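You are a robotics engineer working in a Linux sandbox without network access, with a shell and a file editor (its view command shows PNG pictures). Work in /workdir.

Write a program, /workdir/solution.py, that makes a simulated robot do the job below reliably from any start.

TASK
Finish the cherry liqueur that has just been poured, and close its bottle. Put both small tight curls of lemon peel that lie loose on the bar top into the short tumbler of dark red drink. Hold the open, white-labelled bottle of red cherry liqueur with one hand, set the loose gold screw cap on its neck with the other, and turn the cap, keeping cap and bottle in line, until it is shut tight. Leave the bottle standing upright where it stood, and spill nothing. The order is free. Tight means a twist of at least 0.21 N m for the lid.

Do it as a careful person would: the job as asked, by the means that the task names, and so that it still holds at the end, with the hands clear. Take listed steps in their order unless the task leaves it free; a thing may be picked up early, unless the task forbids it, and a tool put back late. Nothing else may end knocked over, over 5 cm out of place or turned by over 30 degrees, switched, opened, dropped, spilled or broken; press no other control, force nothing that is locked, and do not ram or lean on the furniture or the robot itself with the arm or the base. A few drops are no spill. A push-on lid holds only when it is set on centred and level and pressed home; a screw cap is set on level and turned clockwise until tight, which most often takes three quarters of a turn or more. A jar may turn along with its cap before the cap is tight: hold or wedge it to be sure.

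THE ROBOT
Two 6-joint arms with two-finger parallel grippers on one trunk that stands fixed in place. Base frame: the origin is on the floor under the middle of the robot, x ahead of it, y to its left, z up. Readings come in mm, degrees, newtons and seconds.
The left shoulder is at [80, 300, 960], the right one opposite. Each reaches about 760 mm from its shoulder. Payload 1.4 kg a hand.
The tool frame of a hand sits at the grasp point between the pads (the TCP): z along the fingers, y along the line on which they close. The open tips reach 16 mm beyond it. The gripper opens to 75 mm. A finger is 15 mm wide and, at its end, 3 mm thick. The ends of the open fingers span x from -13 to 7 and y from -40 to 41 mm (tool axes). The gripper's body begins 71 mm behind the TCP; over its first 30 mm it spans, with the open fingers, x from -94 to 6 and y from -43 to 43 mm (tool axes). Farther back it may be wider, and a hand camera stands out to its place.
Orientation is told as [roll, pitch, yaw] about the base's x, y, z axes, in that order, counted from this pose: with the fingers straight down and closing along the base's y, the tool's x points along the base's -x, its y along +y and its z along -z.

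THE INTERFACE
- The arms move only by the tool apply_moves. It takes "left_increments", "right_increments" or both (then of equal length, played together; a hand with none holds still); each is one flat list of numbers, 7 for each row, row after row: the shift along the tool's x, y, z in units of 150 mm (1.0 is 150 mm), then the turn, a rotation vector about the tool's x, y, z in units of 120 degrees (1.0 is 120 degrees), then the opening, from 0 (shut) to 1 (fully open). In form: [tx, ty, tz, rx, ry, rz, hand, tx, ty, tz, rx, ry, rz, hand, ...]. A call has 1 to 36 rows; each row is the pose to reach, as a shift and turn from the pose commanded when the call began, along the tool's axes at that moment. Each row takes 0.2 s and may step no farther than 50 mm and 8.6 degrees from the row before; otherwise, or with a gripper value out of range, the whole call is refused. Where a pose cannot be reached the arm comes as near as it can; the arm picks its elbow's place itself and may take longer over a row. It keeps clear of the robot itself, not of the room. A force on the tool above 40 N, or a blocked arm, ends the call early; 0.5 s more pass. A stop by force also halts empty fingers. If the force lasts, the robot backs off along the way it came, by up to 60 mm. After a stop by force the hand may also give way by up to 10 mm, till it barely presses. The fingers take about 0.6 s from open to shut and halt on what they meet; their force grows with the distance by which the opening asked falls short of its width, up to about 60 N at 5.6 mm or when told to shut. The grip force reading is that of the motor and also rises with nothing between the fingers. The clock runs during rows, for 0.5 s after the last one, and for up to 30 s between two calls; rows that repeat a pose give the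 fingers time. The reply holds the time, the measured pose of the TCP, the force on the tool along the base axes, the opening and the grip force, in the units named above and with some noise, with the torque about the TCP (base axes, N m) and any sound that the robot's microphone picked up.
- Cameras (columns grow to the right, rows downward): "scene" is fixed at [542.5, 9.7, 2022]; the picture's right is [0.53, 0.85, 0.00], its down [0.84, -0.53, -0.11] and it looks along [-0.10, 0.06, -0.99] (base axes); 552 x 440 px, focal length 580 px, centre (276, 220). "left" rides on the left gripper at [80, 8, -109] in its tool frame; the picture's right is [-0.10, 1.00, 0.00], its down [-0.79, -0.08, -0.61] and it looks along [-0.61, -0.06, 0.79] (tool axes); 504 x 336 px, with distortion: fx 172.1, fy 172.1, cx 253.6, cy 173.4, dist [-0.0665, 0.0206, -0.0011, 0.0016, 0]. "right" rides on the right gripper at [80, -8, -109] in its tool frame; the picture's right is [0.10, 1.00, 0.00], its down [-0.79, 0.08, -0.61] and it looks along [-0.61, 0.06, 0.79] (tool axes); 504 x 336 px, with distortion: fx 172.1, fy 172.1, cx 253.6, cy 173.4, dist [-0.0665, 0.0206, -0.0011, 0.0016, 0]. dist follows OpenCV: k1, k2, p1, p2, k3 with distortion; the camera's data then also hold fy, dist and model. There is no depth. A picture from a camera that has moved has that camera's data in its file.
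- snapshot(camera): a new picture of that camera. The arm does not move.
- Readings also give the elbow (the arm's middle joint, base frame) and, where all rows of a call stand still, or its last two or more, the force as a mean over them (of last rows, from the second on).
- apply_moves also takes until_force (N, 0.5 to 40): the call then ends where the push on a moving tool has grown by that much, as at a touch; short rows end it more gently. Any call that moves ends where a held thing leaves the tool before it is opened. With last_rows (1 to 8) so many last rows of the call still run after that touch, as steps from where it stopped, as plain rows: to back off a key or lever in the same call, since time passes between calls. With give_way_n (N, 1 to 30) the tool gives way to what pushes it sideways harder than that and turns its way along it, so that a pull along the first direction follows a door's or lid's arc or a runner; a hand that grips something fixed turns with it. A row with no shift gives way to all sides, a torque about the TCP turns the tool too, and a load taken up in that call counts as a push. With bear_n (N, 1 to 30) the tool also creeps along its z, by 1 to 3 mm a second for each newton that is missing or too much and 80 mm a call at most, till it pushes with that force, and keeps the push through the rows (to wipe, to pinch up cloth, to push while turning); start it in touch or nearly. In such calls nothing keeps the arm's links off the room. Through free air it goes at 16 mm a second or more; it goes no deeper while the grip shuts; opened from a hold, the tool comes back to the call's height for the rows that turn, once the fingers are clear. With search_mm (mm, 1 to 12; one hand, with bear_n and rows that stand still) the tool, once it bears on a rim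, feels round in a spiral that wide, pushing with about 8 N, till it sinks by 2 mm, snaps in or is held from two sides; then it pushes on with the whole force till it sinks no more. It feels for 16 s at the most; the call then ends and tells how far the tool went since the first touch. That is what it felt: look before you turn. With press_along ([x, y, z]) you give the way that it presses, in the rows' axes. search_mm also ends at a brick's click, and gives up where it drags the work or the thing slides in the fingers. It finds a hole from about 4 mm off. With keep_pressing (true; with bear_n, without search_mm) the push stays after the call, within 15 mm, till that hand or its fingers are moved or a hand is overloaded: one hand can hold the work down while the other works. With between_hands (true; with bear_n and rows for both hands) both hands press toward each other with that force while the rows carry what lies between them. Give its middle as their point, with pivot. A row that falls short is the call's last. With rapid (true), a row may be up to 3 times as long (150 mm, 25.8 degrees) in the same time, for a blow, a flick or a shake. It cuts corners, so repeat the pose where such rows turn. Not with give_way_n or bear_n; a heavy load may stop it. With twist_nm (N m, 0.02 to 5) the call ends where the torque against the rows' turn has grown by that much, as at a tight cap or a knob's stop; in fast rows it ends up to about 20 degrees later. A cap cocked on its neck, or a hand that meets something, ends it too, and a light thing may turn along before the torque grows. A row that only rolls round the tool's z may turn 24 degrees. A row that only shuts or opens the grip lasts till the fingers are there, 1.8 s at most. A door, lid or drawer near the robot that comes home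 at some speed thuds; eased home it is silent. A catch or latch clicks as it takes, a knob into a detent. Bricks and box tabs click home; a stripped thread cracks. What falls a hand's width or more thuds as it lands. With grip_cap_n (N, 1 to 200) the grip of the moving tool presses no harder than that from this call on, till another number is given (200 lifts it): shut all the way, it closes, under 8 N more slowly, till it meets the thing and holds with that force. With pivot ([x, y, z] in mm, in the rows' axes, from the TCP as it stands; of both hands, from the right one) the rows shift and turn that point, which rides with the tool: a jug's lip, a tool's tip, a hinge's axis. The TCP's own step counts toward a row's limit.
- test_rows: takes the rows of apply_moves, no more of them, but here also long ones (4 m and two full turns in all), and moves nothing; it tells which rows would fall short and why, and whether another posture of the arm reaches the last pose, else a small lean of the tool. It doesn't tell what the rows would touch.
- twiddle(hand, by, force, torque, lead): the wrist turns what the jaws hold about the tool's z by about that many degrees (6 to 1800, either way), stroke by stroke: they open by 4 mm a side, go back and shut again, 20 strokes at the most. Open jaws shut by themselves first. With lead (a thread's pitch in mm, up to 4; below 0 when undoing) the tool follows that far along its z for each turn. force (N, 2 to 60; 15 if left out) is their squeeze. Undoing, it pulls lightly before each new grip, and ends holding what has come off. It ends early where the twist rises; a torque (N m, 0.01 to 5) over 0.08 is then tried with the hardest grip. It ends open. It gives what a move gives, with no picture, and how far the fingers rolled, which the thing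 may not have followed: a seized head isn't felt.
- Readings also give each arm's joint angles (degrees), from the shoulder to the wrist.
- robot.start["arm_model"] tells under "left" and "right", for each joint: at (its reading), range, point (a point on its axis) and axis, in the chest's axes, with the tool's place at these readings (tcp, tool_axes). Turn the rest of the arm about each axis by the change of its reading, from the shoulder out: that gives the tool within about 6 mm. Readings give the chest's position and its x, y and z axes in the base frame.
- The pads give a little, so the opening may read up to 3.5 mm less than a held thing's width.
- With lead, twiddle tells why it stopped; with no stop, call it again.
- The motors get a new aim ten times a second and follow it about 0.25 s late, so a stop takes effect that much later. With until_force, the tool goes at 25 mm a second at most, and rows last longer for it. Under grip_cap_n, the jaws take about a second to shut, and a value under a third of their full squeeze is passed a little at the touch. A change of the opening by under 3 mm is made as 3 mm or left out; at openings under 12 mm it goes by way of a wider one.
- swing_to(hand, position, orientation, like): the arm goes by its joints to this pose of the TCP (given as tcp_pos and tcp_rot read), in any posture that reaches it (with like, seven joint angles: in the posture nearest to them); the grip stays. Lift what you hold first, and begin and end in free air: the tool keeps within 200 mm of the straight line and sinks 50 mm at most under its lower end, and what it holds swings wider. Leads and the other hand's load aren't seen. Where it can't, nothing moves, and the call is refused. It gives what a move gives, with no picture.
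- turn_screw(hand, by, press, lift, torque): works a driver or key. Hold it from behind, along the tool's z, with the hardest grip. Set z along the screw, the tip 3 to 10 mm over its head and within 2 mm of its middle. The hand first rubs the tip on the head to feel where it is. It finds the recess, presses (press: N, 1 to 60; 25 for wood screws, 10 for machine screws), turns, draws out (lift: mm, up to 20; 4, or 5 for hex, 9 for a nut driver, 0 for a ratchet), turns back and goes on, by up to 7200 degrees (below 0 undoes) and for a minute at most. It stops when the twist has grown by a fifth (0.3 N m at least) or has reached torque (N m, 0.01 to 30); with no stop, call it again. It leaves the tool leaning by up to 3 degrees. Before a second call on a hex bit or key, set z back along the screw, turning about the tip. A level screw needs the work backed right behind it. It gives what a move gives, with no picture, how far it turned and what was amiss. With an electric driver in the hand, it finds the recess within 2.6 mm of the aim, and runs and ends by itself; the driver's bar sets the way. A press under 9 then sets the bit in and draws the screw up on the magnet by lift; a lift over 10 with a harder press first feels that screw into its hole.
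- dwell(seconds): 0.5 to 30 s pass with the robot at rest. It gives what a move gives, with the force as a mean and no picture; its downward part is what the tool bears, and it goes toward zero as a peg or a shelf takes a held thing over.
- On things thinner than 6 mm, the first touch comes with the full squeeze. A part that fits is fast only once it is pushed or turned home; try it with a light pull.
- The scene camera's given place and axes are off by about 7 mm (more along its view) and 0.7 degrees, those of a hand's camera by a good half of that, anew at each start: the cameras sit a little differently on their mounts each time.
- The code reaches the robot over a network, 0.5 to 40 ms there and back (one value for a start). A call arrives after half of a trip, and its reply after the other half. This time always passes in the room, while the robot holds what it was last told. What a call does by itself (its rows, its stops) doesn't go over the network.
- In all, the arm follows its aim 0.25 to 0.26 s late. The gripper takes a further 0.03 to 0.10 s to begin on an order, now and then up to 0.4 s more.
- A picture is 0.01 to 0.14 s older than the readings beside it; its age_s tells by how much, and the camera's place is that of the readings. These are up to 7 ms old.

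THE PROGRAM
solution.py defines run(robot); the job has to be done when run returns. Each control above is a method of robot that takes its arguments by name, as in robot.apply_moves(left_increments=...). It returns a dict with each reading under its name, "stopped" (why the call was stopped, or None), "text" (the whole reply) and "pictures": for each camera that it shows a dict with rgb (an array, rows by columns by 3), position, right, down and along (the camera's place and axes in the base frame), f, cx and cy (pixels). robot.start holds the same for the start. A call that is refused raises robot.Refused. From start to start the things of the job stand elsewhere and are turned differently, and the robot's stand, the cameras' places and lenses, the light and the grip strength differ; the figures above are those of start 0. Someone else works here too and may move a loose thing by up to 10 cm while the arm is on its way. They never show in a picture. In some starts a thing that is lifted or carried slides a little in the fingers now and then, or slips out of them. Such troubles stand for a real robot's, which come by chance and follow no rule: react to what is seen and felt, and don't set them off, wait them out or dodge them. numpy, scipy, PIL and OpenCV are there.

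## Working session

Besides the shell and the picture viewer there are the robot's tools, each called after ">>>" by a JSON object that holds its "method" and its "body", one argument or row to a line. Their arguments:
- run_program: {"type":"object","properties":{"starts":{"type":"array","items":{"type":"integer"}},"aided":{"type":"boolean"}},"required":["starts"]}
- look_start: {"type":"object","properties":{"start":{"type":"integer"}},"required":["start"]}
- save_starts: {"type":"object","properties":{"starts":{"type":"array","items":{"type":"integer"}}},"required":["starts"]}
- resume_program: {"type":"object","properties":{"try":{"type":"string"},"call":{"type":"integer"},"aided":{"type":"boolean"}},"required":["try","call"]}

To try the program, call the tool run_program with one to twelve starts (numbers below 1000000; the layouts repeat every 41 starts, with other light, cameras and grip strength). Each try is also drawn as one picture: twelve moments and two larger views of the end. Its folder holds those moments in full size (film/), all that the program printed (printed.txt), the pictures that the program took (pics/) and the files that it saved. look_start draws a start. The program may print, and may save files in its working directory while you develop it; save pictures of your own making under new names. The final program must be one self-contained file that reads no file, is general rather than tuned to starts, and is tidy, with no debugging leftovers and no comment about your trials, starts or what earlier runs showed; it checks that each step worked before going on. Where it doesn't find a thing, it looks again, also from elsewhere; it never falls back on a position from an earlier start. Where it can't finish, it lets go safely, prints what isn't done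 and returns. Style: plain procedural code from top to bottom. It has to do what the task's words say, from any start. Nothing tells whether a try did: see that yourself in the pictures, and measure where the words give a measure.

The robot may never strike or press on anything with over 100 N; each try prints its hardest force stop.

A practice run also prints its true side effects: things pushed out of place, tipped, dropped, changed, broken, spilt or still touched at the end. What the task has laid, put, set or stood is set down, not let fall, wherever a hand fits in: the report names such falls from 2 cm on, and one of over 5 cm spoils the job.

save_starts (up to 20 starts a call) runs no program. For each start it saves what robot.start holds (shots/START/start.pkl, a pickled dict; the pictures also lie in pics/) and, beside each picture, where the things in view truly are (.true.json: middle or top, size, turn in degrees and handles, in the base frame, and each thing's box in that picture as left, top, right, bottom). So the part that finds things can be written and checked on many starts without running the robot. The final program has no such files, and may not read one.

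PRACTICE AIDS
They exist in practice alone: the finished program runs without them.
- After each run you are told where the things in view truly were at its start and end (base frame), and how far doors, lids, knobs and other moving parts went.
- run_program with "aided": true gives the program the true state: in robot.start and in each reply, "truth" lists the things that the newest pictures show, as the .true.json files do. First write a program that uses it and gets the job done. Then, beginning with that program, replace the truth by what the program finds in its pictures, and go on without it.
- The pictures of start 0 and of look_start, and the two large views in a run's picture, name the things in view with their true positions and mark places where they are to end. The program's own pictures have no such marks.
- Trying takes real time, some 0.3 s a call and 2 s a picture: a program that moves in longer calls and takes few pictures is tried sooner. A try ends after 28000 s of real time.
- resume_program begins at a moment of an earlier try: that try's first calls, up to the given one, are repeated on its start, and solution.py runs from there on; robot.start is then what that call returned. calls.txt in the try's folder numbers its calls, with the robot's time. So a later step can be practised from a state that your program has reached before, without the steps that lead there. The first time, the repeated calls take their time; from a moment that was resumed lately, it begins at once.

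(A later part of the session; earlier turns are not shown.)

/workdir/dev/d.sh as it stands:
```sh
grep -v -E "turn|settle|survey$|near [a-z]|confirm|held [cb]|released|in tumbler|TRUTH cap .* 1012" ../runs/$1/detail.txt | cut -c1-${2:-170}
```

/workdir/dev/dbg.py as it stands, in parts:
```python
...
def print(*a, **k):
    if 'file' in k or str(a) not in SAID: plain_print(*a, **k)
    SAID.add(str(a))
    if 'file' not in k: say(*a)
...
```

>>> {"method": "run_program", "body": {
  "starts": [127,128,129,130,131,132,133,134,135,136,137,138]
}}

```text
start 127: the program ran to its end; ended at 510 s after 301 calls; force stops 0; side effects: none; picture: runs/044_start127/film.png
truly, at the start (base frame, mm): lemon twist middle [593.0, -254.0, 928.0], turned -56.0 degrees; tumbler middle [428.0, -237.0, 966.0], turned 171.0 degrees; lemon twist middle [525.0, -149.0, 928.0], turned -46.0 degrees; liqueur bottle middle [427.0, -37.0, 1046.0], turned 87.0 degrees; lid middle [500.0, 150.0, 931.0], turned 90.0 degrees; middle bar drawer middle [553.0, -300.0, 771.0], slid to 0.0 (shut 0.0, open 320.0); left bar drawer middle [553.0, 390.0, 771.0], slid to 0.0 (shut 0.0, open 320.0)
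truly, at the end (base frame, mm): tumbler middle [428.0, -237.0, 966.0], turned 171.0 degrees; liqueur bottle middle [425.0, -38.0, 1046.0], turned 80.0 degrees; lid middle [425.0, -38.0, 1165.0], turned 169.0 degrees; left bar drawer middle [553.0, 390.0, 771.0], slid to 0.0 (shut 0.0, open 320.0); middle bar drawer middle [553.0, -300.0, 771.0], slid to 0.0 (shut 0.0, open 320.0)
truly, parts that move: middle bar drawer slides from 0 (shut) to 320 (open) mm: 0 at the start, 0 to 0 on the way, 0 at the end; left bar drawer slides from 0 (shut) to 320 (open) mm: 0 at the start, 0 to 0 on the way, 0 at the end; lemon juice bottle stopper turns from 0 (shut) to 180 (open) degrees: -157.3 at the start, -157.3 to -157.3 on the way, -157.3 at the end; lemon juice bottle bail turns from 0 (shut) to 170 (open) degrees: 168.1 at the start, 168.1 to 168.1 on the way, 168.1 at the end; lemon juice bottle lever turns from 0 (shut) to 135 (open) degrees: 24.3 at the start, 24.3 to 24.3 on the way, 24.3 at the end; honey syrup bottle stopper turns from 0 (shut) to 180 (open) degrees: -63.8 at the start, -63.8 to -63.8 on the way, -63.8 at the end; honey syrup bottle lever turns from 0 (shut) to 135 (open) degrees: 25 at the start, 25 to 25 on the way, 25 at the end; honey syrup bottle bail turns from 0 (shut) to 170 (open) degrees: 160.2 at the start, 160.2 to 160.2 on the way, 160.2 at the end
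Trouble: the right hand did not get through
Done.

start 128: the program ran to its end; ended at 699 s after 405 calls; force stops 0; side effects: none; picture: runs/044_start128/film.png
truly, at the start (base frame, mm): lemon twist middle [493.0, -255.0, 928.0], turned -5.0 degrees; tumbler middle [493.0, -92.0, 966.0], turned -132.0 degrees; lemon twist middle [546.0, 1.0, 928.0], turned -39.0 degrees; liqueur bottle middle [668.0, 7.0, 1046.0], turned 86.0 degrees; lid middle [500.0, 250.0, 931.0], turned 90.0 degrees; middle bar drawer middle [553.0, -200.0, 771.0], slid to 0.0 (shut 0.0, open 320.0); left bar drawer middle [553.0, 490.0, 771.0], slid to 0.0 (shut 0.0, open 320.0); lemon juice bottle middle [720.0, -406.0, 1014.0], turned 100.0 degrees; lemon juice bottle stopper middle [721.0, -370.0, 1029.0], turned to -157.3 degrees (shut 0.0, open 180.0)
truly, at the end (base frame, mm): lemon twist middle [507.0, -107.0, 940.0], turned 32.0 degrees; tumbler middle [493.0, -92.0, 966.0], turned -132.0 degrees; liqueur bottle middle [667.0, 9.0, 1046.0], turned 80.0 degrees; left bar drawer middle [553.0, 490.0, 771.0], slid to 0.0 (shut 0.0, open 320.0)
truly, parts that move: middle bar drawer slides from 0 (shut) to 320 (open) mm: 0 at the start, 0 to 0 on the way, 0 at the end; left bar drawer slides from 0 (shut) to 320 (open) mm: 0 at the start, 0 to 0 on the way, 0 at the end; lemon juice bottle stopper turns from 0 (shut) to 180 (open) degrees: -157.3 at the start, -157.3 to -157.3 on the way, -157.3 at the end; lemon juice bottle lever turns from 0 (shut) to 135 (open) degrees: 24.3 at the start, 24.3 to 24.3 on the way, 24.3 at the end; lemon juice bottle bail turns from 0 (shut) to 170 (open) degrees: 168.1 at the start, 168.1 to 168.1 on the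 way, 168.1 at the end; honey syrup bottle lever turns from 0 (shut) to 135 (open) degrees: 25 at the start, 25 to 25 on the way, 25 at the end; honey syrup bottle bail turns from 0 (shut) to 170 (open) degrees: 160.2 at the start, 160.2 to 160.2 on the way, 160.2 at the end; honey syrup bottle stopper turns from 0 (shut) to 180 (open) degrees: -63.8 at the start, -63.8 to -63.8 on the way, -63.8 at the end
Trouble: the right hand was stopped: stopped in row 18 (right hand): the held thing left the tool; the commanded pose is now the measured one
Done.

start 129: the program ran to its end; ended at 490 s after 279 calls; force stops 0; side effects: none; picture: runs/044_start129/film.png
truly, at the start (base frame, mm): lemon twist middle [660.0, -199.0, 928.0], turned 117.0 degrees; tumbler middle [527.0, -108.0, 966.0], turned -19.0 degrees; lemon twist middle [603.0, 60.0, 928.0], turned -57.0 degrees; liqueur bottle middle [533.0, 129.0, 1046.0], turned 54.0 degrees; lid middle [600.0, 300.0, 931.0], turned 90.0 degrees; middle bar drawer middle [653.0, -150.0, 771.0], slid to 0.0 (shut 0.0, open 320.0); left bar drawer middle [653.0, 540.0, 771.0], slid to 0.0 (shut 0.0, open 320.0); lemon juice bottle middle [820.0, -356.0, 1014.0], turned 100.0 degrees; lemon juice bottle stopper middle [821.0, -320.0, 1029.0], turned to -157.3 degrees (shut 0.0, open 180.0)
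truly, at the end (base frame, mm): tumbler middle [527.0, -108.0, 966.0], turned -19.0 degrees; liqueur bottle middle [534.0, 128.0, 1046.0], turned 55.0 degrees; lid middle [534.0, 128.0, 1165.0], turned 159.0 degrees
truly, parts that move: middle bar drawer slides from 0 (shut) to 320 (open) mm: 0 at the start, 0 to 0 on the way, 0 at the end; left bar drawer slides from 0 (shut) to 320 (open) mm: 0 at the start, 0 to 0 on the way, 0 at the end; lemon juice bottle stopper turns from 0 (shut) to 180 (open) degrees: -157.3 at the start, -157.3 to -157.3 on the way, -157.3 at the end; empty swing-top bottle lever turns from 0 (shut) to 135 (open) degrees: -0 at the start, -0 to -0 on the way, -0 at the end; lemon juice bottle lever turns from 0 (shut) to 135 (open) degrees: 24.3 at the start, 24.3 to 24.3 on the way, 24.3 at the end; lemon juice bottle bail turns from 0 (shut) to 170 (open) degrees: 168.1 at the start, 168.1 to 168.1 on the way, 168.1 at the end; honey syrup bottle lever turns from 0 (shut) to 135 (open) degrees: 25 at the start, 25 to 25 on the way, 25 at the end; honey syrup bottle stopper turns from 0 (shut) to 180 (open) degrees: -63.8 at the start, -63.8 to -63.8 on the way, -63.8 at the end
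Done.

start 130: the program ran to its end; ended at 484 s after 296 calls; force stops 0; side effects: none; picture: runs/044_start130/film.png
truly, at the start (base frame, mm): lemon twist middle [548.0, -127.0, 928.0], turned 32.0 degrees; tumbler middle [700.0, -89.0, 966.0], turned 99.0 degrees; lemon twist middle [516.0, -28.0, 928.0], turned 48.0 degrees; liqueur bottle middle [577.0, 19.0, 1046.0], turned 158.0 degrees; lid middle [600.0, 250.0, 931.0], turned 90.0 degrees; middle bar drawer middle [653.0, -200.0, 771.0], slid to 0.0 (shut 0.0, open 320.0); left bar drawer middle [653.0, 490.0, 771.0], slid to 0.0 (shut 0.0, open 320.0); lemon juice bottle middle [820.0, -406.0, 1014.0], turned 100.0 degrees
truly, at the end (base frame, mm): tumbler middle [700.0, -89.0, 966.0], turned 99.0 degrees; lemon twist middle [680.0, -88.0, 940.0], turned 142.0 degrees; liqueur bottle middle [577.0, 21.0, 1046.0], turned 147.0 degrees; lid middle [577.0, 21.0, 1165.0], turned 146.0 degrees; left bar drawer middle [653.0, 490.0, 771.0], slid to 0.0 (shut 0.0, open 320.0)
truly, parts that move: middle bar drawer slides from 0 (shut) to 320 (open) mm: 0 at the start, 0 to 0 on the way, 0 at the end; left bar drawer slides from 0 (shut) to 320 (open) mm: 0 at the start, 0 to 0 on the way, 0 at the end; empty swing-top bottle lever turns from 0 (shut) to 135 (open) degrees: -0 at the start, -0 to -0 on the way, -0 at the end; lemon juice bottle stopper turns from 0 (shut) to 180 (open) degrees: -157.3 at the start, -157.3 to -157.3 on the way, -157.3 at the end; lemon juice bottle bail turns from 0 (shut) to 170 (open) degrees: 168.1 at the start, 168.1 to 168.1 on the way, 168.1 at the end; lemon juice bottle lever turns from 0 (shut) to 135 (open) degrees: 24.3 at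 the start, 24.3 to 24.3 on the way, 24.3 at the end; honey syrup bottle lever turns from 0 (shut) to 135 (open) degrees: 25 at the start, 25 to 25 on the way, 25 at the end; honey syrup bottle bail turns from 0 (shut) to 170 (open) degrees: 160.2 at the start, 160.2 to 160.2 on the way, 160.2 at the end
Done.

start 131: the program ran to its end; ended at 467 s after 277 calls; force stops 0; side effects: none; picture: runs/044_start131/film.png
truly, at the start (base frame, mm): lemon twist middle [491.0, -15.0, 928.0], turned -35.0 degrees; tumbler middle [644.0, -48.0, 966.0], turned -39.0 degrees; lemon twist middle [595.0, 55.0, 928.0], turned 155.0 degrees; liqueur bottle middle [549.0, 200.0, 1046.0], turned 12.0 degrees; lid middle [550.0, 300.0, 931.0], turned 90.0 degrees; middle bar drawer middle [603.0, -150.0, 771.0], slid to 0.0 (shut 0.0, open 320.0); left bar drawer middle [603.0, 540.0, 771.0], slid to 0.0 (shut 0.0, open 320.0)
truly, at the end (base frame, mm): tumbler middle [644.0, -48.0, 966.0], turned -39.0 degrees; liqueur bottle middle [548.0, 200.0, 1046.0], turned 10.0 degrees; lid middle [548.0, 200.0, 1165.0], turned 166.0 degrees
truly, parts that move: middle bar drawer slides from 0 (shut) to 320 (open) mm: 0 at the start, 0 to 0 on the way, 0 at the end; left bar drawer slides from 0 (shut) to 320 (open) mm: 0 at the start, 0 to 0 on the way, 0 at the end; lemon juice bottle stopper turns from 0 (shut) to 180 (open) degrees: -157.3 at the start, -157.3 to -157.3 on the way, -157.3 at the end; lemon juice bottle bail turns from 0 (shut) to 170 (open) degrees: 168.1 at the start, 168.1 to 168.1 on the way, 168.1 at the end; honey syrup bottle lever turns from 0 (shut) to 135 (open) degrees: 25 at the start, 25 to 25 on the way, 25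 at the end; lemon juice bottle lever turns from 0 (shut) to 135 (open) degrees: 24.3 at the start, 24.3 to 24.3 on the way, 24.3 at the end; honey syrup bottle bail turns from 0 (shut) to 170 (open) degrees: 160.2 at the start, 160.2 to 160.2 on the way, 160.2 at the end; empty swing-top bottle lever turns from 0 (shut) to 135 (open) degrees: -0 at the start, -0 to -0 on the way, -0 at the end
Done.

start 132: the program ran to its end; ended at 459 s after 267 calls; force stops 0; side effects: none; picture: runs/044_start132/film.png
truly, at the start (base frame, mm): lemon twist middle [555.0, -192.0, 928.0], turned -159.0 degrees; tumbler middle [691.0, -87.0, 966.0], turned 139.0 degrees; lemon twist middle [557.0, 5.0, 928.0], turned -22.0 degrees; liqueur bottle middle [520.0, 168.0, 1046.0], turned -142.0 degrees; lid middle [600.0, 250.0, 931.0], turned 90.0 degrees; middle bar drawer middle [653.0, -200.0, 771.0], slid to 0.0 (shut 0.0, open 320.0); left bar drawer middle [653.0, 490.0, 771.0], slid to 0.0 (shut 0.0, open 320.0); lemon juice bottle middle [820.0, -406.0, 1014.0], turned 100.0 degrees
truly, at the end (base frame, mm): tumbler middle [691.0, -87.0, 966.0], turned 139.0 degrees; liqueur bottle middle [520.0, 169.0, 1046.0], turned -142.0 degrees; lid middle [520.0, 169.0, 1165.0], turned 175.0 degrees; left bar drawer middle [653.0, 490.0, 771.0], slid to 0.0 (shut 0.0, open 320.0)
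truly, parts that move: middle bar drawer slides from 0 (shut) to 320 (open) mm: 0 at the start, 0 to 0 on the way, 0 at the end; left bar drawer slides from 0 (shut) to 320 (open) mm: 0 at the start, 0 to 0 on the way, 0 at the end; lemon juice bottle stopper turns from 0 (shut) to 180 (open) degrees: -157.3 at the start, -157.3 to -157.3 on the way, -157.3 at the end; lemon juice bottle bail turns from 0 (shut) to 170 (open) degrees: 168.1 at the start, 168.1 to 168.1 on the way, 168.1 at the end; lemon juice bottle lever turns from 0 (shut) to 135 (open) degrees: 24.3 at the start, 24.3 to 24.3 on the way, 24.3 at the end; honey syrup bottle lever turns from 0 (shut) to 135 (open) degrees: 25 at the start, 25 to 25 on the way, 25 at the end; honey syrup bottle bail turns from 0 (shut) to 170 (open) degrees: 160.2 at the start, 160.2 to 160.2 on the way, 160.2 at the end; honey syrup bottle stopper turns from 0 (shut) to 180 (open) degrees: -63.8 at the start, -63.8 to -63.8 on the way, -63.8 at the end
Done.

start 133: the program ran to its end; ended at 666 s after 403 calls; force stops 0; side effects: none; picture: runs/044_start133/film.png
truly, at the start (base frame, mm): lemon twist middle [692.0, -269.0, 928.0], turned -20.0 degrees; tumbler middle [688.0, -22.0, 966.0], turned -49.0 degrees; lemon twist middle [602.0, 40.0, 928.0], turned 142.0 degrees; liqueur bottle middle [770.0, 158.0, 1046.0], turned 162.0 degrees; lid middle [650.0, 300.0, 931.0], turned 90.0 degrees; middle bar drawer middle [703.0, -150.0, 771.0], slid to 0.0 (shut 0.0, open 320.0); left bar drawer middle [703.0, 540.0, 771.0], slid to 0.0 (shut 0.0, open 320.0)
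truly, at the end (base frame, mm): lemon twist middle [676.0, -2.0, 940.0], turned 32.0 degrees; tumbler middle [688.0, -22.0, 966.0], turned -49.0 degrees; liqueur bottle middle [771.0, 154.0, 1046.0], turned 161.0 degrees
truly, parts that move: middle bar drawer slides from 0 (shut) to 320 (open) mm: 0 at the start, 0 to 0 on the way, 0 at the end; left bar drawer slides from 0 (shut) to 320 (open) mm: 0 at the start, 0 to 0 on the way, 0 at the end; lemon juice bottle stopper turns from 0 (shut) to 180 (open) degrees: -157.3 at the start, -157.3 to -157.3 on the way, -157.3 at the end; lemon juice bottle bail turns from 0 (shut) to 170 (open) degrees: 168.1 at the start, 168.1 to 168.1 on the way, 168.1 at the end; lemon juice bottle lever turns from 0 (shut) to 135 (open) degrees: 24.3 at the start, 24.3 to 24.3 on the way, 24.3 at the end; honey syrup bottle lever turns from 0 (shut) to 135 (open) degrees: 25 at the start, 25 to 25 on the way, 25 at the end; honey syrup bottle bail turns from 0 (shut) to 170 (open) degrees: 160.2 at the start, 160.2 to 160.2 on the way, 160.2 at the end; honey syrup bottle stopper turns from 0 (shut) to 180 (open) degrees: -63.8 at the start, -63.8 to -63.8 on the way, -63.8 at the end
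Trouble: the left hand was stopped: stopped in row 14 (left hand): the held thing left the tool; the commanded pose is now the measured one
Done.

start 134: the program ran to its end; ended at 602 s after 360 calls; force stops 0; side effects: none; picture: runs/044_start134/film.png
truly, at the start (base frame, mm): lemon twist middle [642.0, -239.0, 928.0], turned 3.0 degrees; tumbler middle [747.0, -104.0, 966.0], turned 75.0 degrees; lemon twist middle [583.0, 139.0, 928.0], turned -112.0 degrees; liqueur bottle middle [742.0, 233.0, 1046.0], turned 33.0 degrees; lid middle [600.0, 300.0, 931.0], turned 90.0 degrees; middle bar drawer middle [653.0, -150.0, 771.0], slid to 0.0 (shut 0.0, open 320.0); left bar drawer middle [653.0, 540.0, 771.0], slid to 0.0 (shut 0.0, open 320.0); lemon juice bottle middle [820.0, -356.0, 1014.0], turned 100.0 degrees; lemon juice bottle stopper middle [821.0, -320.0, 1029.0], turned to -157.3 degrees (shut 0.0, open 180.0)
truly, at the end (base frame, mm): tumbler middle [747.0, -104.0, 966.0], turned 75.0 degrees; liqueur bottle middle [738.0, 229.0, 1046.0], turned 33.0 degrees; lid middle [738.0, 229.0, 1165.0], turned 165.0 degrees
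truly, parts that move: middle bar drawer slides from 0 (shut) to 320 (open) mm: 0 at the start, 0 to 0 on the way, 0 at the end; left bar drawer slides from 0 (shut) to 320 (open) mm: 0 at the start, 0 to 0 on the way, 0 at the end; lemon juice bottle stopper turns from 0 (shut) to 180 (open) degrees: -157.3 at the start, -157.3 to -157.3 on the way, -157.3 at the end; lemon juice bottle lever turns from 0 (shut) to 135 (open) degrees: 24.3 at the start, 24.3 to 24.3 on the way, 24.3 at the end; lemon juice bottle bail turns from 0 (shut) to 170 (open) degrees: 168.1 at the start, 168.1 to 168.1 on the way, 168.1 at the end; honey syrup bottle lever turns from 0 (shut) to 135 (open) degrees: 25 at the start, 25 to 25 on the way, 25 at the end; honey syrup bottle stopper turns from 0 (shut) to 180 (open) degrees: -63.8 at the start, -63.8 to -63.8 on the way, -63.8 at the end; honey syrup bottle bail turns from 0 (shut) to 170 (open) degrees: 160.2 at the start, 160.2 to 160.2 on the way, 160.2 at the end
Done.

start 135: the program ran to its end; ended at 451 s after 266 calls; force stops 0; side effects: none; picture: runs/044_start135/film.png
truly, at the start (base frame, mm): lemon twist middle [496.0, -204.0, 928.0], turned 67.0 degrees; tumbler middle [676.0, -103.0, 966.0], turned 159.0 degrees; lemon twist middle [606.0, 0.0, 928.0], turned 98.0 degrees; liqueur bottle middle [536.0, 177.0, 1046.0], turned -95.0 degrees; lid middle [550.0, 300.0, 931.0], turned 90.0 degrees; middle bar drawer middle [603.0, -150.0, 771.0], slid to 0.0 (shut 0.0, open 320.0); left bar drawer middle [603.0, 540.0, 771.0], slid to 0.0 (shut 0.0, open 320.0)
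truly, at the end (base frame, mm): tumbler middle [676.0, -103.0, 966.0], turned 159.0 degrees; liqueur bottle middle [535.0, 178.0, 1046.0], turned -98.0 degrees; lid middle [535.0, 178.0, 1165.0], turned 164.0 degrees
truly, parts that move: middle bar drawer slides from 0 (shut) to 320 (open) mm: 0 at the start, 0 to 0 on the way, 0 at the end; left bar drawer slides from 0 (shut) to 320 (open) mm: 0 at the start, 0 to 0 on the way, 0 at the end; lemon juice bottle stopper turns from 0 (shut) to 180 (open) degrees: -157.3 at the start, -157.3 to -157.3 on the way, -157.3 at the end; lemon juice bottle bail turns from 0 (shut) to 170 (open) degrees: 168.1 at the start, 168.1 to 168.1 on the way, 168.1 at the end; lemon juice bottle lever turns from 0 (shut) to 135 (open) degrees: 24.3 at the start, 24.3 to 24.3 on the way, 24.3 at the end; honey syrup bottle lever turns from 0 (shut) to 135 (open) degrees: 25 at the start, 25 to 25 on the way, 25 at the end; honey syrup bottle bail turns from 0 (shut) to 170 (open) degrees: 160.2 at the start, 160.2 to 160.2 on the way, 160.2 at the end; honey syrup bottle stopper turns from 0 (shut) to 180 (open) degrees: -63.8 at the start, -63.8 to -63.8 on the way, -63.8 at the end
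Done.

start 136: the program ran to its end; ended at 513 s after 291 calls; force stops 0; side effects: none; picture: runs/044_start136/film.png
truly, at the start (base frame, mm): lemon twist middle [709.0, -269.0, 928.0], turned 73.0 degrees; tumbler middle [686.0, -59.0, 966.0], turned -120.0 degrees; lemon twist middle [610.0, -156.0, 928.0], turned 64.0 degrees; liqueur bottle middle [579.0, 105.0, 1046.0], turned 66.0 degrees; lid middle [650.0, 250.0, 931.0], turned 90.0 degrees; middle bar drawer middle [703.0, -200.0, 771.0], slid to 0.0 (shut 0.0, open 320.0); left bar drawer middle [703.0, 490.0, 771.0], slid to 0.0 (shut 0.0, open 320.0)
truly, at the end (base frame, mm): lemon twist middle [688.0, -36.0, 940.0], turned -176.0 degrees; tumbler middle [686.0, -59.0, 966.0], turned -120.0 degrees; liqueur bottle middle [578.0, 104.0, 1046.0], turned 62.0 degrees; lid middle [578.0, 104.0, 1165.0], turned 161.0 degrees; left bar drawer middle [703.0, 490.0, 771.0], slid to 0.0 (shut 0.0, open 320.0)
truly, parts that move: middle bar drawer slides from 0 (shut) to 320 (open) mm: 0 at the start, 0 to 0 on the way, 0 at the end; left bar drawer slides from 0 (shut) to 320 (open) mm: 0 at the start, 0 to 0 on the way, 0 at the end; lemon juice bottle stopper turns from 0 (shut) to 180 (open) degrees: -157.3 at the start, -157.3 to -157.3 on the way, -157.3 at the end; lemon juice bottle lever turns from 0 (shut) to 135 (open) degrees: 24.3 at the start, 24.3 to 24.3 on the way, 24.3 at the end; lemon juice bottle bail turns from 0 (shut) to 170 (open) degrees: 168.1 at the start, 168.1 to 168.1 on the way, 168.1 at the end; honey syrup bottle stopper turns from 0 (shut) to 180 (open) degrees: -63.8 at the start, -63.8 to -63.8 on the way, -63.8 at the end; honey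 syrup bottle lever turns from 0 (shut) to 135 (open) degrees: 25 at the start, 25 to 25 on the way, 25 at the end; honey syrup bottle bail turns from 0 (shut) to 170 (open) degrees: 160.2 at the start, 160.2 to 160.2 on the way, 160.2 at the end
Done.

start 137: the program ran to its end; ended at 499 s after 283 calls; force stops 0; side effects: none; picture: runs/044_start137/film.png
truly, at the start (base frame, mm): lemon twist middle [620.0, -158.0, 928.0], turned -77.0 degrees; tumbler middle [607.0, -17.0, 966.0], turned -180.0 degrees; lemon twist middle [585.0, 102.0, 928.0], turned -142.0 degrees; liqueur bottle middle [602.0, 200.0, 1046.0], turned -99.0 degrees; middle bar drawer middle [653.0, -150.0, 771.0], slid to 0.0 (shut 0.0, open 320.0); left bar drawer middle [653.0, 540.0, 771.0], slid to 0.0 (shut 0.0, open 320.0); lemon juice bottle middle [820.0, -356.0, 1014.0], turned 100.0 degrees; lemon juice bottle stopper middle [821.0, -320.0, 1029.0], turned to -157.3 degrees (shut 0.0, open 180.0)
truly, at the end (base frame, mm): tumbler middle [607.0, -17.0, 966.0], turned -180.0 degrees; liqueur bottle middle [601.0, 200.0, 1046.0], turned -104.0 degrees; lid middle [601.0, 200.0, 1165.0], turned 147.0 degrees
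truly, parts that move: middle bar drawer slides from 0 (shut) to 320 (open) mm: 0 at the start, 0 to 0 on the way, 0 at the end; left bar drawer slides from 0 (shut) to 320 (open) mm: 0 at the start, 0 to 0 on the way, 0 at the end; lemon juice bottle stopper turns from 0 (shut) to 180 (open) degrees: -157.3 at the start, -157.3 to -157.3 on the way, -157.3 at the end; lemon juice bottle lever turns from 0 (shut) to 135 (open) degrees: 24.3 at the start, 24.3 to 24.3 on the way, 24.3 at the end; lemon juice bottle bail turns from 0 (shut) to 170 (open) degrees: 168.1 at the start, 168.1 to 168.1 on the way, 168.1 at the end; honey syrup bottle stopper turns from 0 (shut) to 180 (open) degrees: -63.8 at the start, -63.8 to -63.8 on the way, -63.8 at the end; honey syrup bottle lever turns from 0 (shut) to 135 (open) degrees: 25 at the start, 25 to 25 on the way, 25 at the end; empty swing-top bottle lever turns from 0 (shut) to 135 (open) degrees: -0 at the start, -0 to -0 on the way, -0 at the end
Done.

start 138: the program ran to its end; ended at 485 s after 276 calls; force stops 0; side effects: none; picture: runs/044_start138/film.png
truly, at the start (base frame, mm): lemon twist middle [443.0, -173.0, 928.0], turned 49.0 degrees; tumbler middle [610.0, -13.0, 966.0], turned 14.0 degrees; lemon twist middle [522.0, 31.0, 928.0], turned -163.0 degrees; liqueur bottle middle [608.0, 242.0, 1046.0], turned 32.0 degrees; lid middle [500.0, 250.0, 931.0], turned 90.0 degrees; middle bar drawer middle [553.0, -200.0, 771.0], slid to 0.0 (shut 0.0, open 320.0); left bar drawer middle [553.0, 490.0, 771.0], slid to 0.0 (shut 0.0, open 320.0); lemon juice bottle middle [720.0, -406.0, 1014.0], turned 100.0 degrees
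truly, at the end (base frame, mm): tumbler middle [610.0, -13.0, 966.0], turned 14.0 degrees; lemon twist middle [589.0, -15.0, 942.0], turned -19.0 degrees; liqueur bottle middle [608.0, 242.0, 1046.0], turned 30.0 degrees; lid middle [608.0, 242.0, 1166.0], turned -177.0 degrees
truly, parts that move: middle bar drawer slides from 0 (shut) to 320 (open) mm: 0 at the start, 0 to 0 on the way, 0 at the end; left bar drawer slides from 0 (shut) to 320 (open) mm: 0 at the start, 0 to 0 on the way, 0 at the end; lemon juice bottle stopper turns from 0 (shut) to 180 (open) degrees: -157.3 at the start, -157.3 to -157.3 on the way, -157.3 at the end; lemon juice bottle lever turns from 0 (shut) to 135 (open) degrees: 24.3 at the start, 24.3 to 24.3 on the way, 24.3 at the end; lemon juice bottle bail turns from 0 (shut) to 170 (open) degrees: 168.1 at the start, 168.1 to 168.1 on the way, 168.1 at the end; empty swing-top bottle lever turns from 0 (shut) to 135 (open) degrees: -0 at the start, -0 to -0 on the way, -0 at the end; empty swing-top bottle bail turns from 0 (shut) to 170 (open) degrees: -0 at the start, -0 to -0 on the way, -0 at the end; empty swing-top bottle stopper turns from 0 (shut) to 180 (open) degrees: 0 at the start, 0 to 0 on the way, 0 at the end
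Done.
```

```bash
cd /workdir/dev; for s in 127 128 133; do echo == $s; sh d.sh 044_start$s 200 | head -60; done
```

```text
== 127
[35 46]   found {'bottle': [426.0, -39.0, 920.0], 'tumbler': [423.0, -238.0, 920.0], 'cap': [502.0, 148.0, 920.0], 'curl 1': [589.0, -257.0, 920.0], 'curl 2': [522.0, -153.0, 920.0]} capped False
[39 55]   locate curl 1 right err [ 589.4 -256.9  920. ] old [ 589.3 -256.5  920. ]
[43 64]   grasp curl 1 right w 19.9 F 8.7 tcp [ 586.6 -258.2  936.8]
[48 72]   STOP right stopped in row 5 (right hand): the held thing left the tool; the comma F [1.0, -0.1, -1.2] q [ 7.7 24.5 53.3 75.  86.  -1.8]
[48 72] Trouble: the right hand did not get through
[80 114]   found {'bottle': [427.0, -39.0, 920.0], 'tumbler': [426.0, -238.0, 920.0], 'cap': [504.0, 148.0, 920.0], 'curl 1': [556.0, -193.0, 920.0], 'curl 2': [523.0, -153.0, 920.0]} capped False
[84 124]   locate curl 2 right err [ 522.5 -152.2  920. ] old [ 523.3 -153.2  920. ]
[88 133]   grasp curl 2 right w 23.5 F 2.7 tcp [ 517.7 -152.4  934.2]
[96 142]   evidence tumbler ['0.96', '0.00', '0.41']
[108 161]   locate curl 1 right err [ 557.7 -195.3  920. ] old [ 555.9 -193.4  920. ]
[112 170]   grasp curl 1 right w 15.1 F 6.7 tcp [ 555.1 -197.2  934.3]
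[120 179]   evidence tumbler ['1.05', '0.00', '0.55']
[159 233]   found {'bottle': [426.0, -40.0, 920.0], 'tumbler': [424.0, -240.0, 920.0], 'cap': [502.0, 148.0, 920.0]} capped False
[163 246]   locate cap right err [498.9 143.5 920. ] old [502.2 147.8 920. ]
[167 254]   grasp cap right w 30.8 F 27.5 tcp [495.3 141.3 935.6]
[182 288]   evidence bottle ['0.00', '1.02', '0.00']
[188 303]   grasp bottle left w 26.0 F 55.8 tcp [ 424.6  -36.7 1108. ]
[191 308]   locate cap right err [ 431.2 -130.5  920. ] old [ 429.5 -131.8  920. ]
[196 322]   grasp cap right w 30.8 F 27.8 tcp [ 429.3 -130.7  932.4]
[203 338] hover
[213 370]   seated 9 calls, shift [ 1.7 -1.8  0. ] height 251.3836097345602
[213 370] seated
[218 378]   grasp cap right w 30.5 F 56.5 tcp [ 428.   -43.9 1167.5]
[231 400]   grasp cap right w 30.5 F 55.6 tcp [ 427.7  -43.5 1168.2]
[244 422]   grasp cap right w 30.5 F 55.6 tcp [ 427.3  -43.8 1169.3]
[256 441]   grasp cap right w 30.5 F 56.0 tcp [ 427.4  -44.  1166.7]
[265 457]   grasp cap right w 30.5 F 55.8 tcp [ 427.   -44.2 1168.7]
[301 510]   found {'bottle': [425.0, -40.0, 920.0], 'tumbler': [424.0, -240.0, 920.0]} capped True
[301 510] Done.
== 128
[35 46]   found {'bottle': [669.0, 7.0, 920.0], 'tumbler': [491.0, -94.0, 920.0], 'cap': [502.0, 249.0, 920.0], 'curl 1': [493.0, -255.0, 920.0], 'curl 2': [549.0, -0.0, 920.0]} capped False
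[39 54]   locate curl 1 right err [ 492.9 -255.5  920. ] old [ 493.1 -254.5  920. ]
[43 64]   grasp curl 1 right w 15.1 F 6.2 tcp [ 490.  -255.   935.8]
[51 74]   evidence tumbler ['1.06', '0.00', '0.00']
[63 96]   locate curl 2 left err [545.3  -1.8 920. ] old [548.7  -0.2 920. ]
[67 106]   grasp curl 2 left w 15.1 F 6.3 tcp [542.6   1.1 934.7]
[75 115]   evidence tumbler ['0.00', '0.74', '0.00']
[115 175]   found {'bottle': [669.0, 7.0, 920.0], 'tumbler': [492.0, -92.0, 920.0], 'cap': [502.0, 250.0, 920.0]} capped False
[121 186]   evidence bottle ['0.00', '0.00', '0.88']
[125 194]   grasp bottle right w 26.8 F 49.9 tcp [ 664.5    6.1 1108.5]
[126 199]   STOP right stopped in row 18 (right hand): the held thing left the tool; the comm F [-0.3, -0.1, -1.3] q [ 42.5  33.8  82.1 -52.8 132.8 -13.2]
[126 199] Trouble: the right hand was stopped: stopped in row 18 (right hand): the held thing left the tool; the commanded pose is now the measured one
[159 244]   found {'bottle': [628.0, 15.0, 920.0], 'tumbler': [490.0, -93.0, 920.0], 'cap': [502.0, 250.0, 920.0]} capped False
[165 253]   evidence bottle ['0.00', '0.00', '1.19']
[171 268]   grasp bottle left w 26.3 F 50.2 tcp [ 624.2   16.7 1112.1]
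[206 325]   found {'bottle': [539.0, 33.0, 920.0], 'tumbler': [491.0, -94.0, 920.0], 'cap': [502.0, 250.0, 920.0]} capped False
[210 332]   locate cap left err [497.5 248.6 920. ] old [502.3 250.3 920. ]
[216 348]   grasp cap left w 30.7 F 28.5 tcp [495.2 249.6 936.9]
[233 378]   evidence bottle ['0.00', '0.00', '0.45']
[239 393]   grasp bottle left w 26.5 F 50.2 tcp [ 537.4   37.5 1110.4]
[242 399]   locate cap right err [438.8  73.  920. ] old [433.9  70.4 920. ]
[247 412]   grasp cap right w 30.7 F 28.7 tcp [436.9  72.3 929.9]
[256 435] hover
[266 466]   seated 9 calls, shift [ 2.4 -1.2  0. ] height 245.47676985338376
[266 466] seated
[272 477]   grasp cap right w 30.4 F 50.3 tcp [ 540.5   31.3 1169.1]
[282 494]   grasp cap right w 30.7 F 50.1 tcp [ 539.6   31.7 1169.3]
[292 511]   grasp cap right w 30.4 F 49.7 tcp [ 540.    30.6 1169.3]
[304 534]   grasp cap right w 30.4 F 50.0 tcp [ 539.3   30.4 1169.7]
[314 550]   grasp cap right w 30.7 F 50.3 tcp [ 540.    30.4 1168.6]
[322 563]   grasp cap right w 30.4 F 50.2 tcp [ 539.3   30.4 1168.5]
[358 616]   found {'bottle': [537.0, 31.0, 920.0], 'tumbler': [490.0, -93.0, 920.0]} capped True
[364 624]   evidence bottle ['0.00', '0.00', '0.50']
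[370 639]   grasp bottle left w 26.3 F 49.8 tcp [ 533.3   30.5 1109.3]
[405 699]   found {'bottle': [666.0, 9.0, 920.0], 'tumbler': [492.0, -91.0, 920.0]} capped True
[405 699] Done.
== 133
[35 43]   found {'bottle': [766.0, 160.0, 920.0], 'tumbler': [685.0, -20.0, 920.0], 'cap': [649.0, 302.0, 920.0], 'curl 1': [600.0, 43.0, 920.0], 'curl 2': [693.0, -265.0, 920.0]} capped False
[39 51]   locate curl 1 left err [599.6  41.6 920. ] old [600.2  42.7 920. ]
[45 68]   grasp curl 1 left w 15.1 F 6.1 tcp [596.2  44.3 934.6]
[53 78]   evidence tumbler ['0.00', '0.00', '0.00']
[55 81]   evidence tumbler ['1.22']
[68 104]   locate curl 2 right err [ 691.3 -265.2  920. ] old [ 692.5 -264.9  920. ]
[72 114]   grasp curl 2 right w 15.1 F 5.6 tcp [ 688.2 -263.1  937.6]
[80 122]   evidence tumbler ['1.00', '0.00', '1.00']
[119 175]   found {'bottle': [771.0, 159.0, 920.0], 'tumbler': [685.0, -20.0, 920.0], 'cap': [650.0, 302.0, 920.0]} capped False
[125 183]   evidence bottle ['0.00', '0.00', '0.77']
[131 199]   grasp bottle left w 26.4 F 56.9 tcp [ 767.3  159.7 1107.3]
[132 203]   STOP left stopped in row 14 (left hand): the held thing left the tool; the comma F [-0.3, -0.1, -0.3] q [ 12.6  31.4  83.2 -49.3  90.2  -1.1]
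[132 203] Trouble: the left hand was stopped: stopped in row 14 (left hand): the held thing left the tool; the commanded pose is now the measured one
[165 246]   found {'bottle': [741.0, 161.0, 920.0], 'tumbler': [684.0, -21.0, 920.0], 'cap': [650.0, 303.0, 920.0]} capped False
[171 253]   evidence bottle ['0.00', '0.00', '0.97']
[175 262]   grasp bottle left w 26.5 F 57.2 tcp [ 736.8  160.  1109.5]
[210 318]   found {'bottle': [576.0, 158.0, 920.0], 'tumbler': [685.0, -20.0, 920.0], 'cap': [649.0, 303.0, 920.0]} capped False
[214 325]   locate cap left err [644.9 300.8 920. ] old [649.  302.5 920. ]
[218 334]   grasp cap left w 31.0 F 28.4 tcp [638.9 300.1 935.7]
[233 358]   evidence bottle ['0.00', '0.00', '0.37']
[239 373]   grasp bottle right w 26.4 F 57.8 tcp [ 575.7  153.2 1109. ]
[242 376]   locate cap left err [580.3 311.2 920. ] old [578.2 313.4 920. ]
[248 393]   grasp cap left w 30.8 F 28.3 tcp [579.  312.1 933. ]
[256 412] hover
[264 438]   seated 7 calls, shift [ 0.1 -1.2  0. ] height 250.84150569970848
[264 438] seated
[269 445]   grasp cap left w 30.5 F 56.9 tcp [ 573.8  157.2 1168.8]
[281 470]   grasp cap left w 30.6 F 56.8 tcp [ 573.9  157.3 1167.8]
[291 487]   grasp cap left w 30.4 F 56.9 tcp [ 574.3  156.9 1168.3]
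[302 506]   grasp cap left w 30.4 F 56.9 tcp [ 574.3  157.2 1169. ]
[312 522]   grasp cap left w 30.5 F 57.0 tcp [ 574.5  157.1 1169.6]
[322 542]   grasp cap left w 30.4 F 56.9 tcp [ 574.7  157.9 1167.8]
[358 593]   found {'bottle': [573.0, 158.0, 920.0], 'tumbler': [684.0, -21.0, 920.0]} capped True
[364 600]   evidence bottle ['0.00', '1.29', '0.43']
[368 608]   grasp bottle left w 26.5 F 57.6 tcp [ 570.2  160.1 1110. ]
[403 666]   found {'bottle': [767.0, 156.0, 920.0], 'tumbler': [684.0, -20.0, 920.0]} capped True
[403 666] Done.
```

```bash
cd /workdir/runs; grep -H -E "left the tool|Trouble" */detail.txt | cut -c1-190 | tail -60
```

```text
030_start16/detail.txt:[358 575] Trouble: the cap is no longer where it was
030_start16/detail.txt:[407 660] Trouble: the cap is no longer where it was
030_start17/detail.txt:[76 127]   STOP left stopped in row 10 (left hand): the held thing left the tool; the commanded pose is now the
030_start17/detail.txt:[76 127] Trouble: the left hand did not get through
030_start17/detail.txt:[165 284] Trouble: the cap is no longer where it was
030_start17/detail.txt:[214 365] Trouble: the cap is no longer where it was
030_start17/detail.txt:[262 442] Trouble: the cap is no longer where it was
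030_start17/detail.txt:[310 518] Trouble: the cap is no longer where it was
030_start17/detail.txt:[358 596] Trouble: the cap is no longer where it was
030_start17/detail.txt:[407 677] Trouble: the cap is no longer where it was
030_start17/detail.txt:[455 755] Trouble: the cap is no longer where it was
030_start22/detail.txt:[168 296] Trouble: the cap is no longer where it was
030_start22/detail.txt:[217 377] Trouble: the cap is no longer where it was
030_start22/detail.txt:[266 459] Trouble: the cap is no longer where it was
030_start22/detail.txt:[314 536] Trouble: the cap is no longer where it was
030_start22/detail.txt:[363 618] Trouble: the cap is no longer where it was
030_start22/detail.txt:[412 699] Trouble: the cap is no longer where it was
030_start22/detail.txt:[460 776] Trouble: the cap is no longer where it was
030_start23/detail.txt:[164 269] Trouble: the cap is no longer where it was
030_start23/detail.txt:[213 347] Trouble: the cap is no longer where it was
030_start23/detail.txt:[261 421] Trouble: the cap is no longer where it was
030_start23/detail.txt:[310 499] Trouble: the cap is no longer where it was
030_start23/detail.txt:[358 573] Trouble: the cap is no longer where it was
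030_start23/detail.txt:[406 647] Trouble: the cap is no longer where it was
030_start23/detail.txt:[455 725] Trouble: the cap is no longer where it was
031_start54/detail.txt:[69 108] Trouble: the fingers missed the curl 1
031_start56/detail.txt:[174 312] Trouble: the cap did not find the neck
031_start56/detail.txt:[227 405] Trouble: the fingers missed the bottle
031_start56/detail.txt:[296 541] Trouble: the cap does not sit on the neck
031_start56/detail.txt:[348 635] Trouble: the fingers missed the bottle
031_start57/detail.txt:[67 108] Trouble: the fingers missed the curl 2
031_start57/detail.txt:[260 454] Trouble: the cap did not find the neck
031_start63/detail.txt:[71 113]   STOP left stopped in row 11 (left hand): the held thing left the tool; the comma F [-9.7, 5.8, -7.8] q [30.7 36.8 35.4 17.8 71.3 -6.2]
031_start63/detail.txt:[71 113] Trouble: the left hand did not get through
031_start63/detail.txt:[76 128] Trouble: the curl 1 slipped out of the fingers
031_start63/detail.txt:[109 171] Trouble: a curl is out of reach
031_start63/detail.txt:[140 212] Trouble: a curl is out of reach
031_start63/detail.txt:[171 254] Trouble: a curl is out of reach
036_start0/detail.txt:[574 1072]   STOP left stopped in row 4 (left hand): the held thing left the tool; the comman F [-0.2, 0.1, -0.3] q [  4.6   3.6 111.3  33.1 129.4  46.7]
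036_start1/detail.txt:[116 191]   STOP left stopped in row 5 (left hand): the held thing left the tool; the comman F [0.9, -0.5, 0.3] q [24.6 39.9 59.8 32.6 77.9 -9.8]
036_start1/detail.txt:[177 296]   STOP left stopped in row 6 (left hand): the held thing left the tool; the comman F [0.9, 0.8, 0.5] q [ 29.9  40.2  56.   35.4 102.5  13.4]
036_start2/detail.txt:[555 982]   STOP right stopped in row 1 (right hand): the held thing left the tool; the comma F [0.8, 0.0, -0.5] q [ 16.8  36.9  75.2  33.2 120.3  27.4]
036_start4/detail.txt:[163 280]   STOP right stopped in row 5 (right hand): the held thing left the tool; the comma F [4.3, -1.6, 1.6] q [-10.2  15.1  97.9  25.6  65.  -24.8]
036_start4/detail.txt:[242 420]   STOP right stopped in row 1 (right hand): the held thing left the tool; the comma F [1.6, 0.8, 0.8] q [ -6.9  26.9  82.8  44.6  72.3 -33.4]
036_start5/detail.txt:[66 105]   STOP right stopped in row 7 (right hand): the held thing left the tool; the comma F [0.9, -0.6, 0.4] q [  6.9  32.9  71.3  64.  100.1  39.2]
036_start5/detail.txt:[244 434]   STOP right stopped in row 1 (right hand): the held thing left the tool; the comma F [0.6, -0.3, 0.3] q [ 16.8  14.6 106.2  25.8 126.1  41.5]
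036_start5/detail.txt:[561 1022]   STOP right stopped in row 1 (right hand): the held thing left the tool; the comma F [-0.1, -0.2, 0.4] q [  6.9  28.5  78.2  58.6  84.8 -21. ]
039_start101/detail.txt:[66 127] Trouble: no way was found for the hand
040_start142/detail.txt:[48 77] Trouble: the curl is no longer where it was
040_start183/detail.txt:[48 76] Trouble: the curl is no longer where it was
041_start224/detail.txt:[92 190] Trouble: no way was found for the hand
043_start120/detail.txt:[187 343] Trouble: the cap did not find the neck
043_start121/detail.txt:[72 122]   STOP right stopped in row 1 (right hand): the held thing left the tool; the comma F [-1.3, -0.8, 0.0] q [ 42.1  22.4  92.5  37.4 120.6  44.9]
043_start121/detail.txt:[75 126] Trouble: the curl 2 slipped out of the fingers
044_start127/detail.txt:[48 72]   STOP right stopped in row 5 (right hand): the held thing left the tool; the comma F [1.0, -0.1, -1.2] q [ 7.7 24.5 53.3 75.  86.  -1.8]
044_start127/detail.txt:[48 72] Trouble: the right hand did not get through
044_start128/detail.txt:[126 199]   STOP right stopped in row 18 (right hand): the held thing left the tool; the comm F [-0.3, -0.1, -1.3] q [ 42.5  33.8  82.1 -52.8 132.8 -13.2]
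044_start128/detail.txt:[126 199] Trouble: the right hand was stopped: stopped in row 18 (right hand): the held thing left the tool; the commanded pose is now the measured one
044_start133/detail.txt:[132 203]   STOP left stopped in row 14 (left hand): the held thing left the tool; the comma F [-0.3, -0.1, -0.3] q [ 12.6  31.4  83.2 -49.3  90.2  -1.1]
044_start133/detail.txt:[132 203] Trouble: the left hand was stopped: stopped in row 14 (left hand): the held thing left the tool; the commanded pose is now the measured one
```

View /workdir/runs/044_start128/film.png

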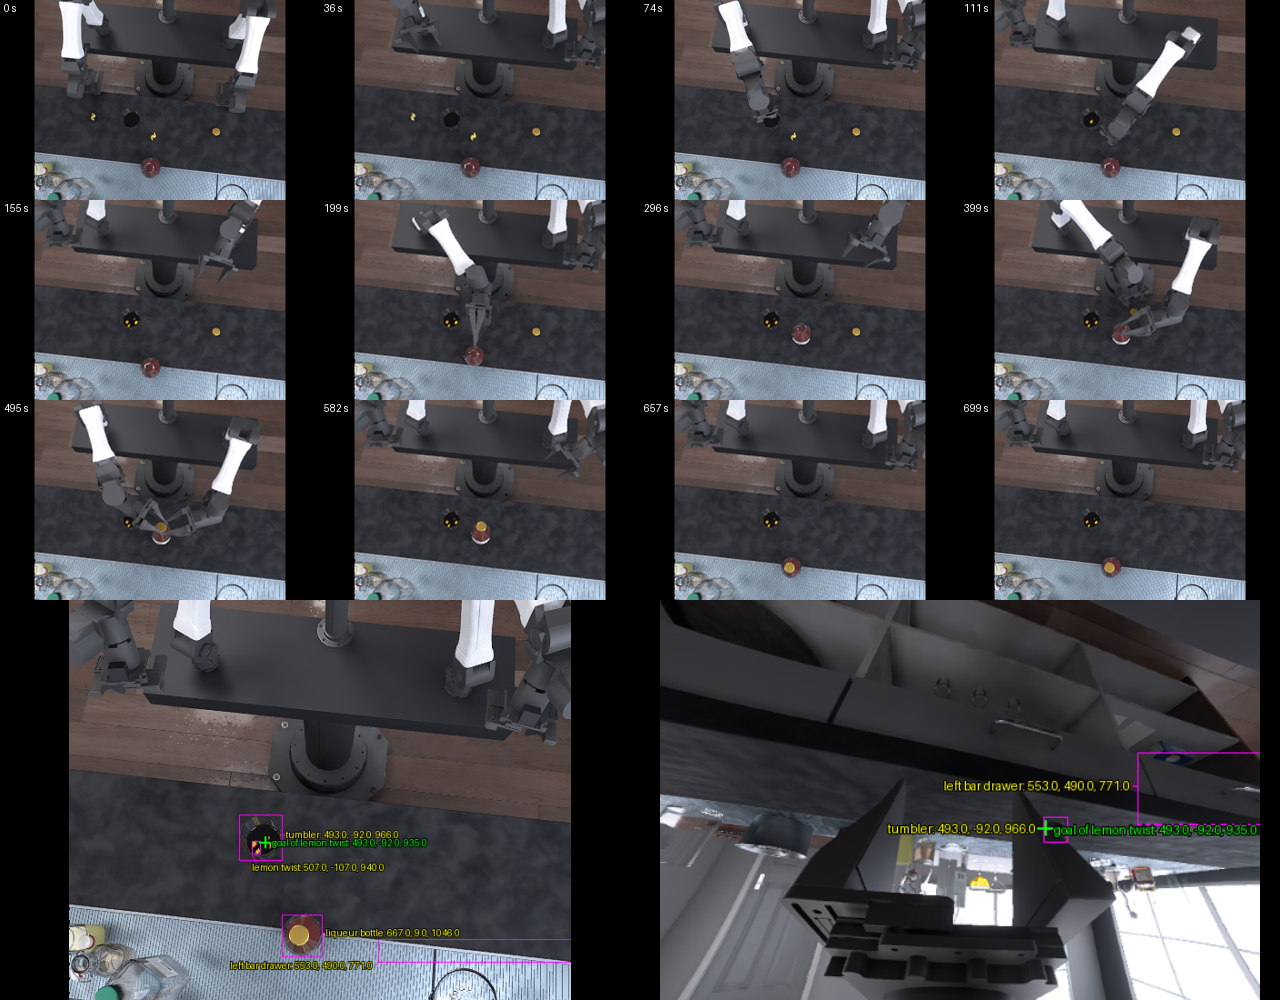

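```bash
cd /workdir/runs; python3 - <<'E'
import glob,re
for f in sorted(glob.glob('0[3-9]*_start*/detail.txt')):
    L=[l for l in open(f)]
    for i,l in enumerate(L):
        if 'grasp bottle' in l:
            nxt=[x for x in L[i+1:i+8] if 'TRUTH' not in x][:2]
            if any('survey' in x or 'STOP' in x for x in nxt):
                s=[x for x in L[:i] if 'settle' in x][-1]
                after=[x for x in L[i:] if 'found' in x][:1]
                print(f.split('/')[0], l.strip()[-58:], s[s.index('q ['):].split(']')[0], 'STOP' if any('STOP' in x for x in nxt) else '', re.findall(r"'bottle': \[[^]]*\]",after[0]) if after else '')
E
```

```text
Traceback (most recent call last):
  File "<stdin>", line 8, in <module>
IndexError: list index out of range
```

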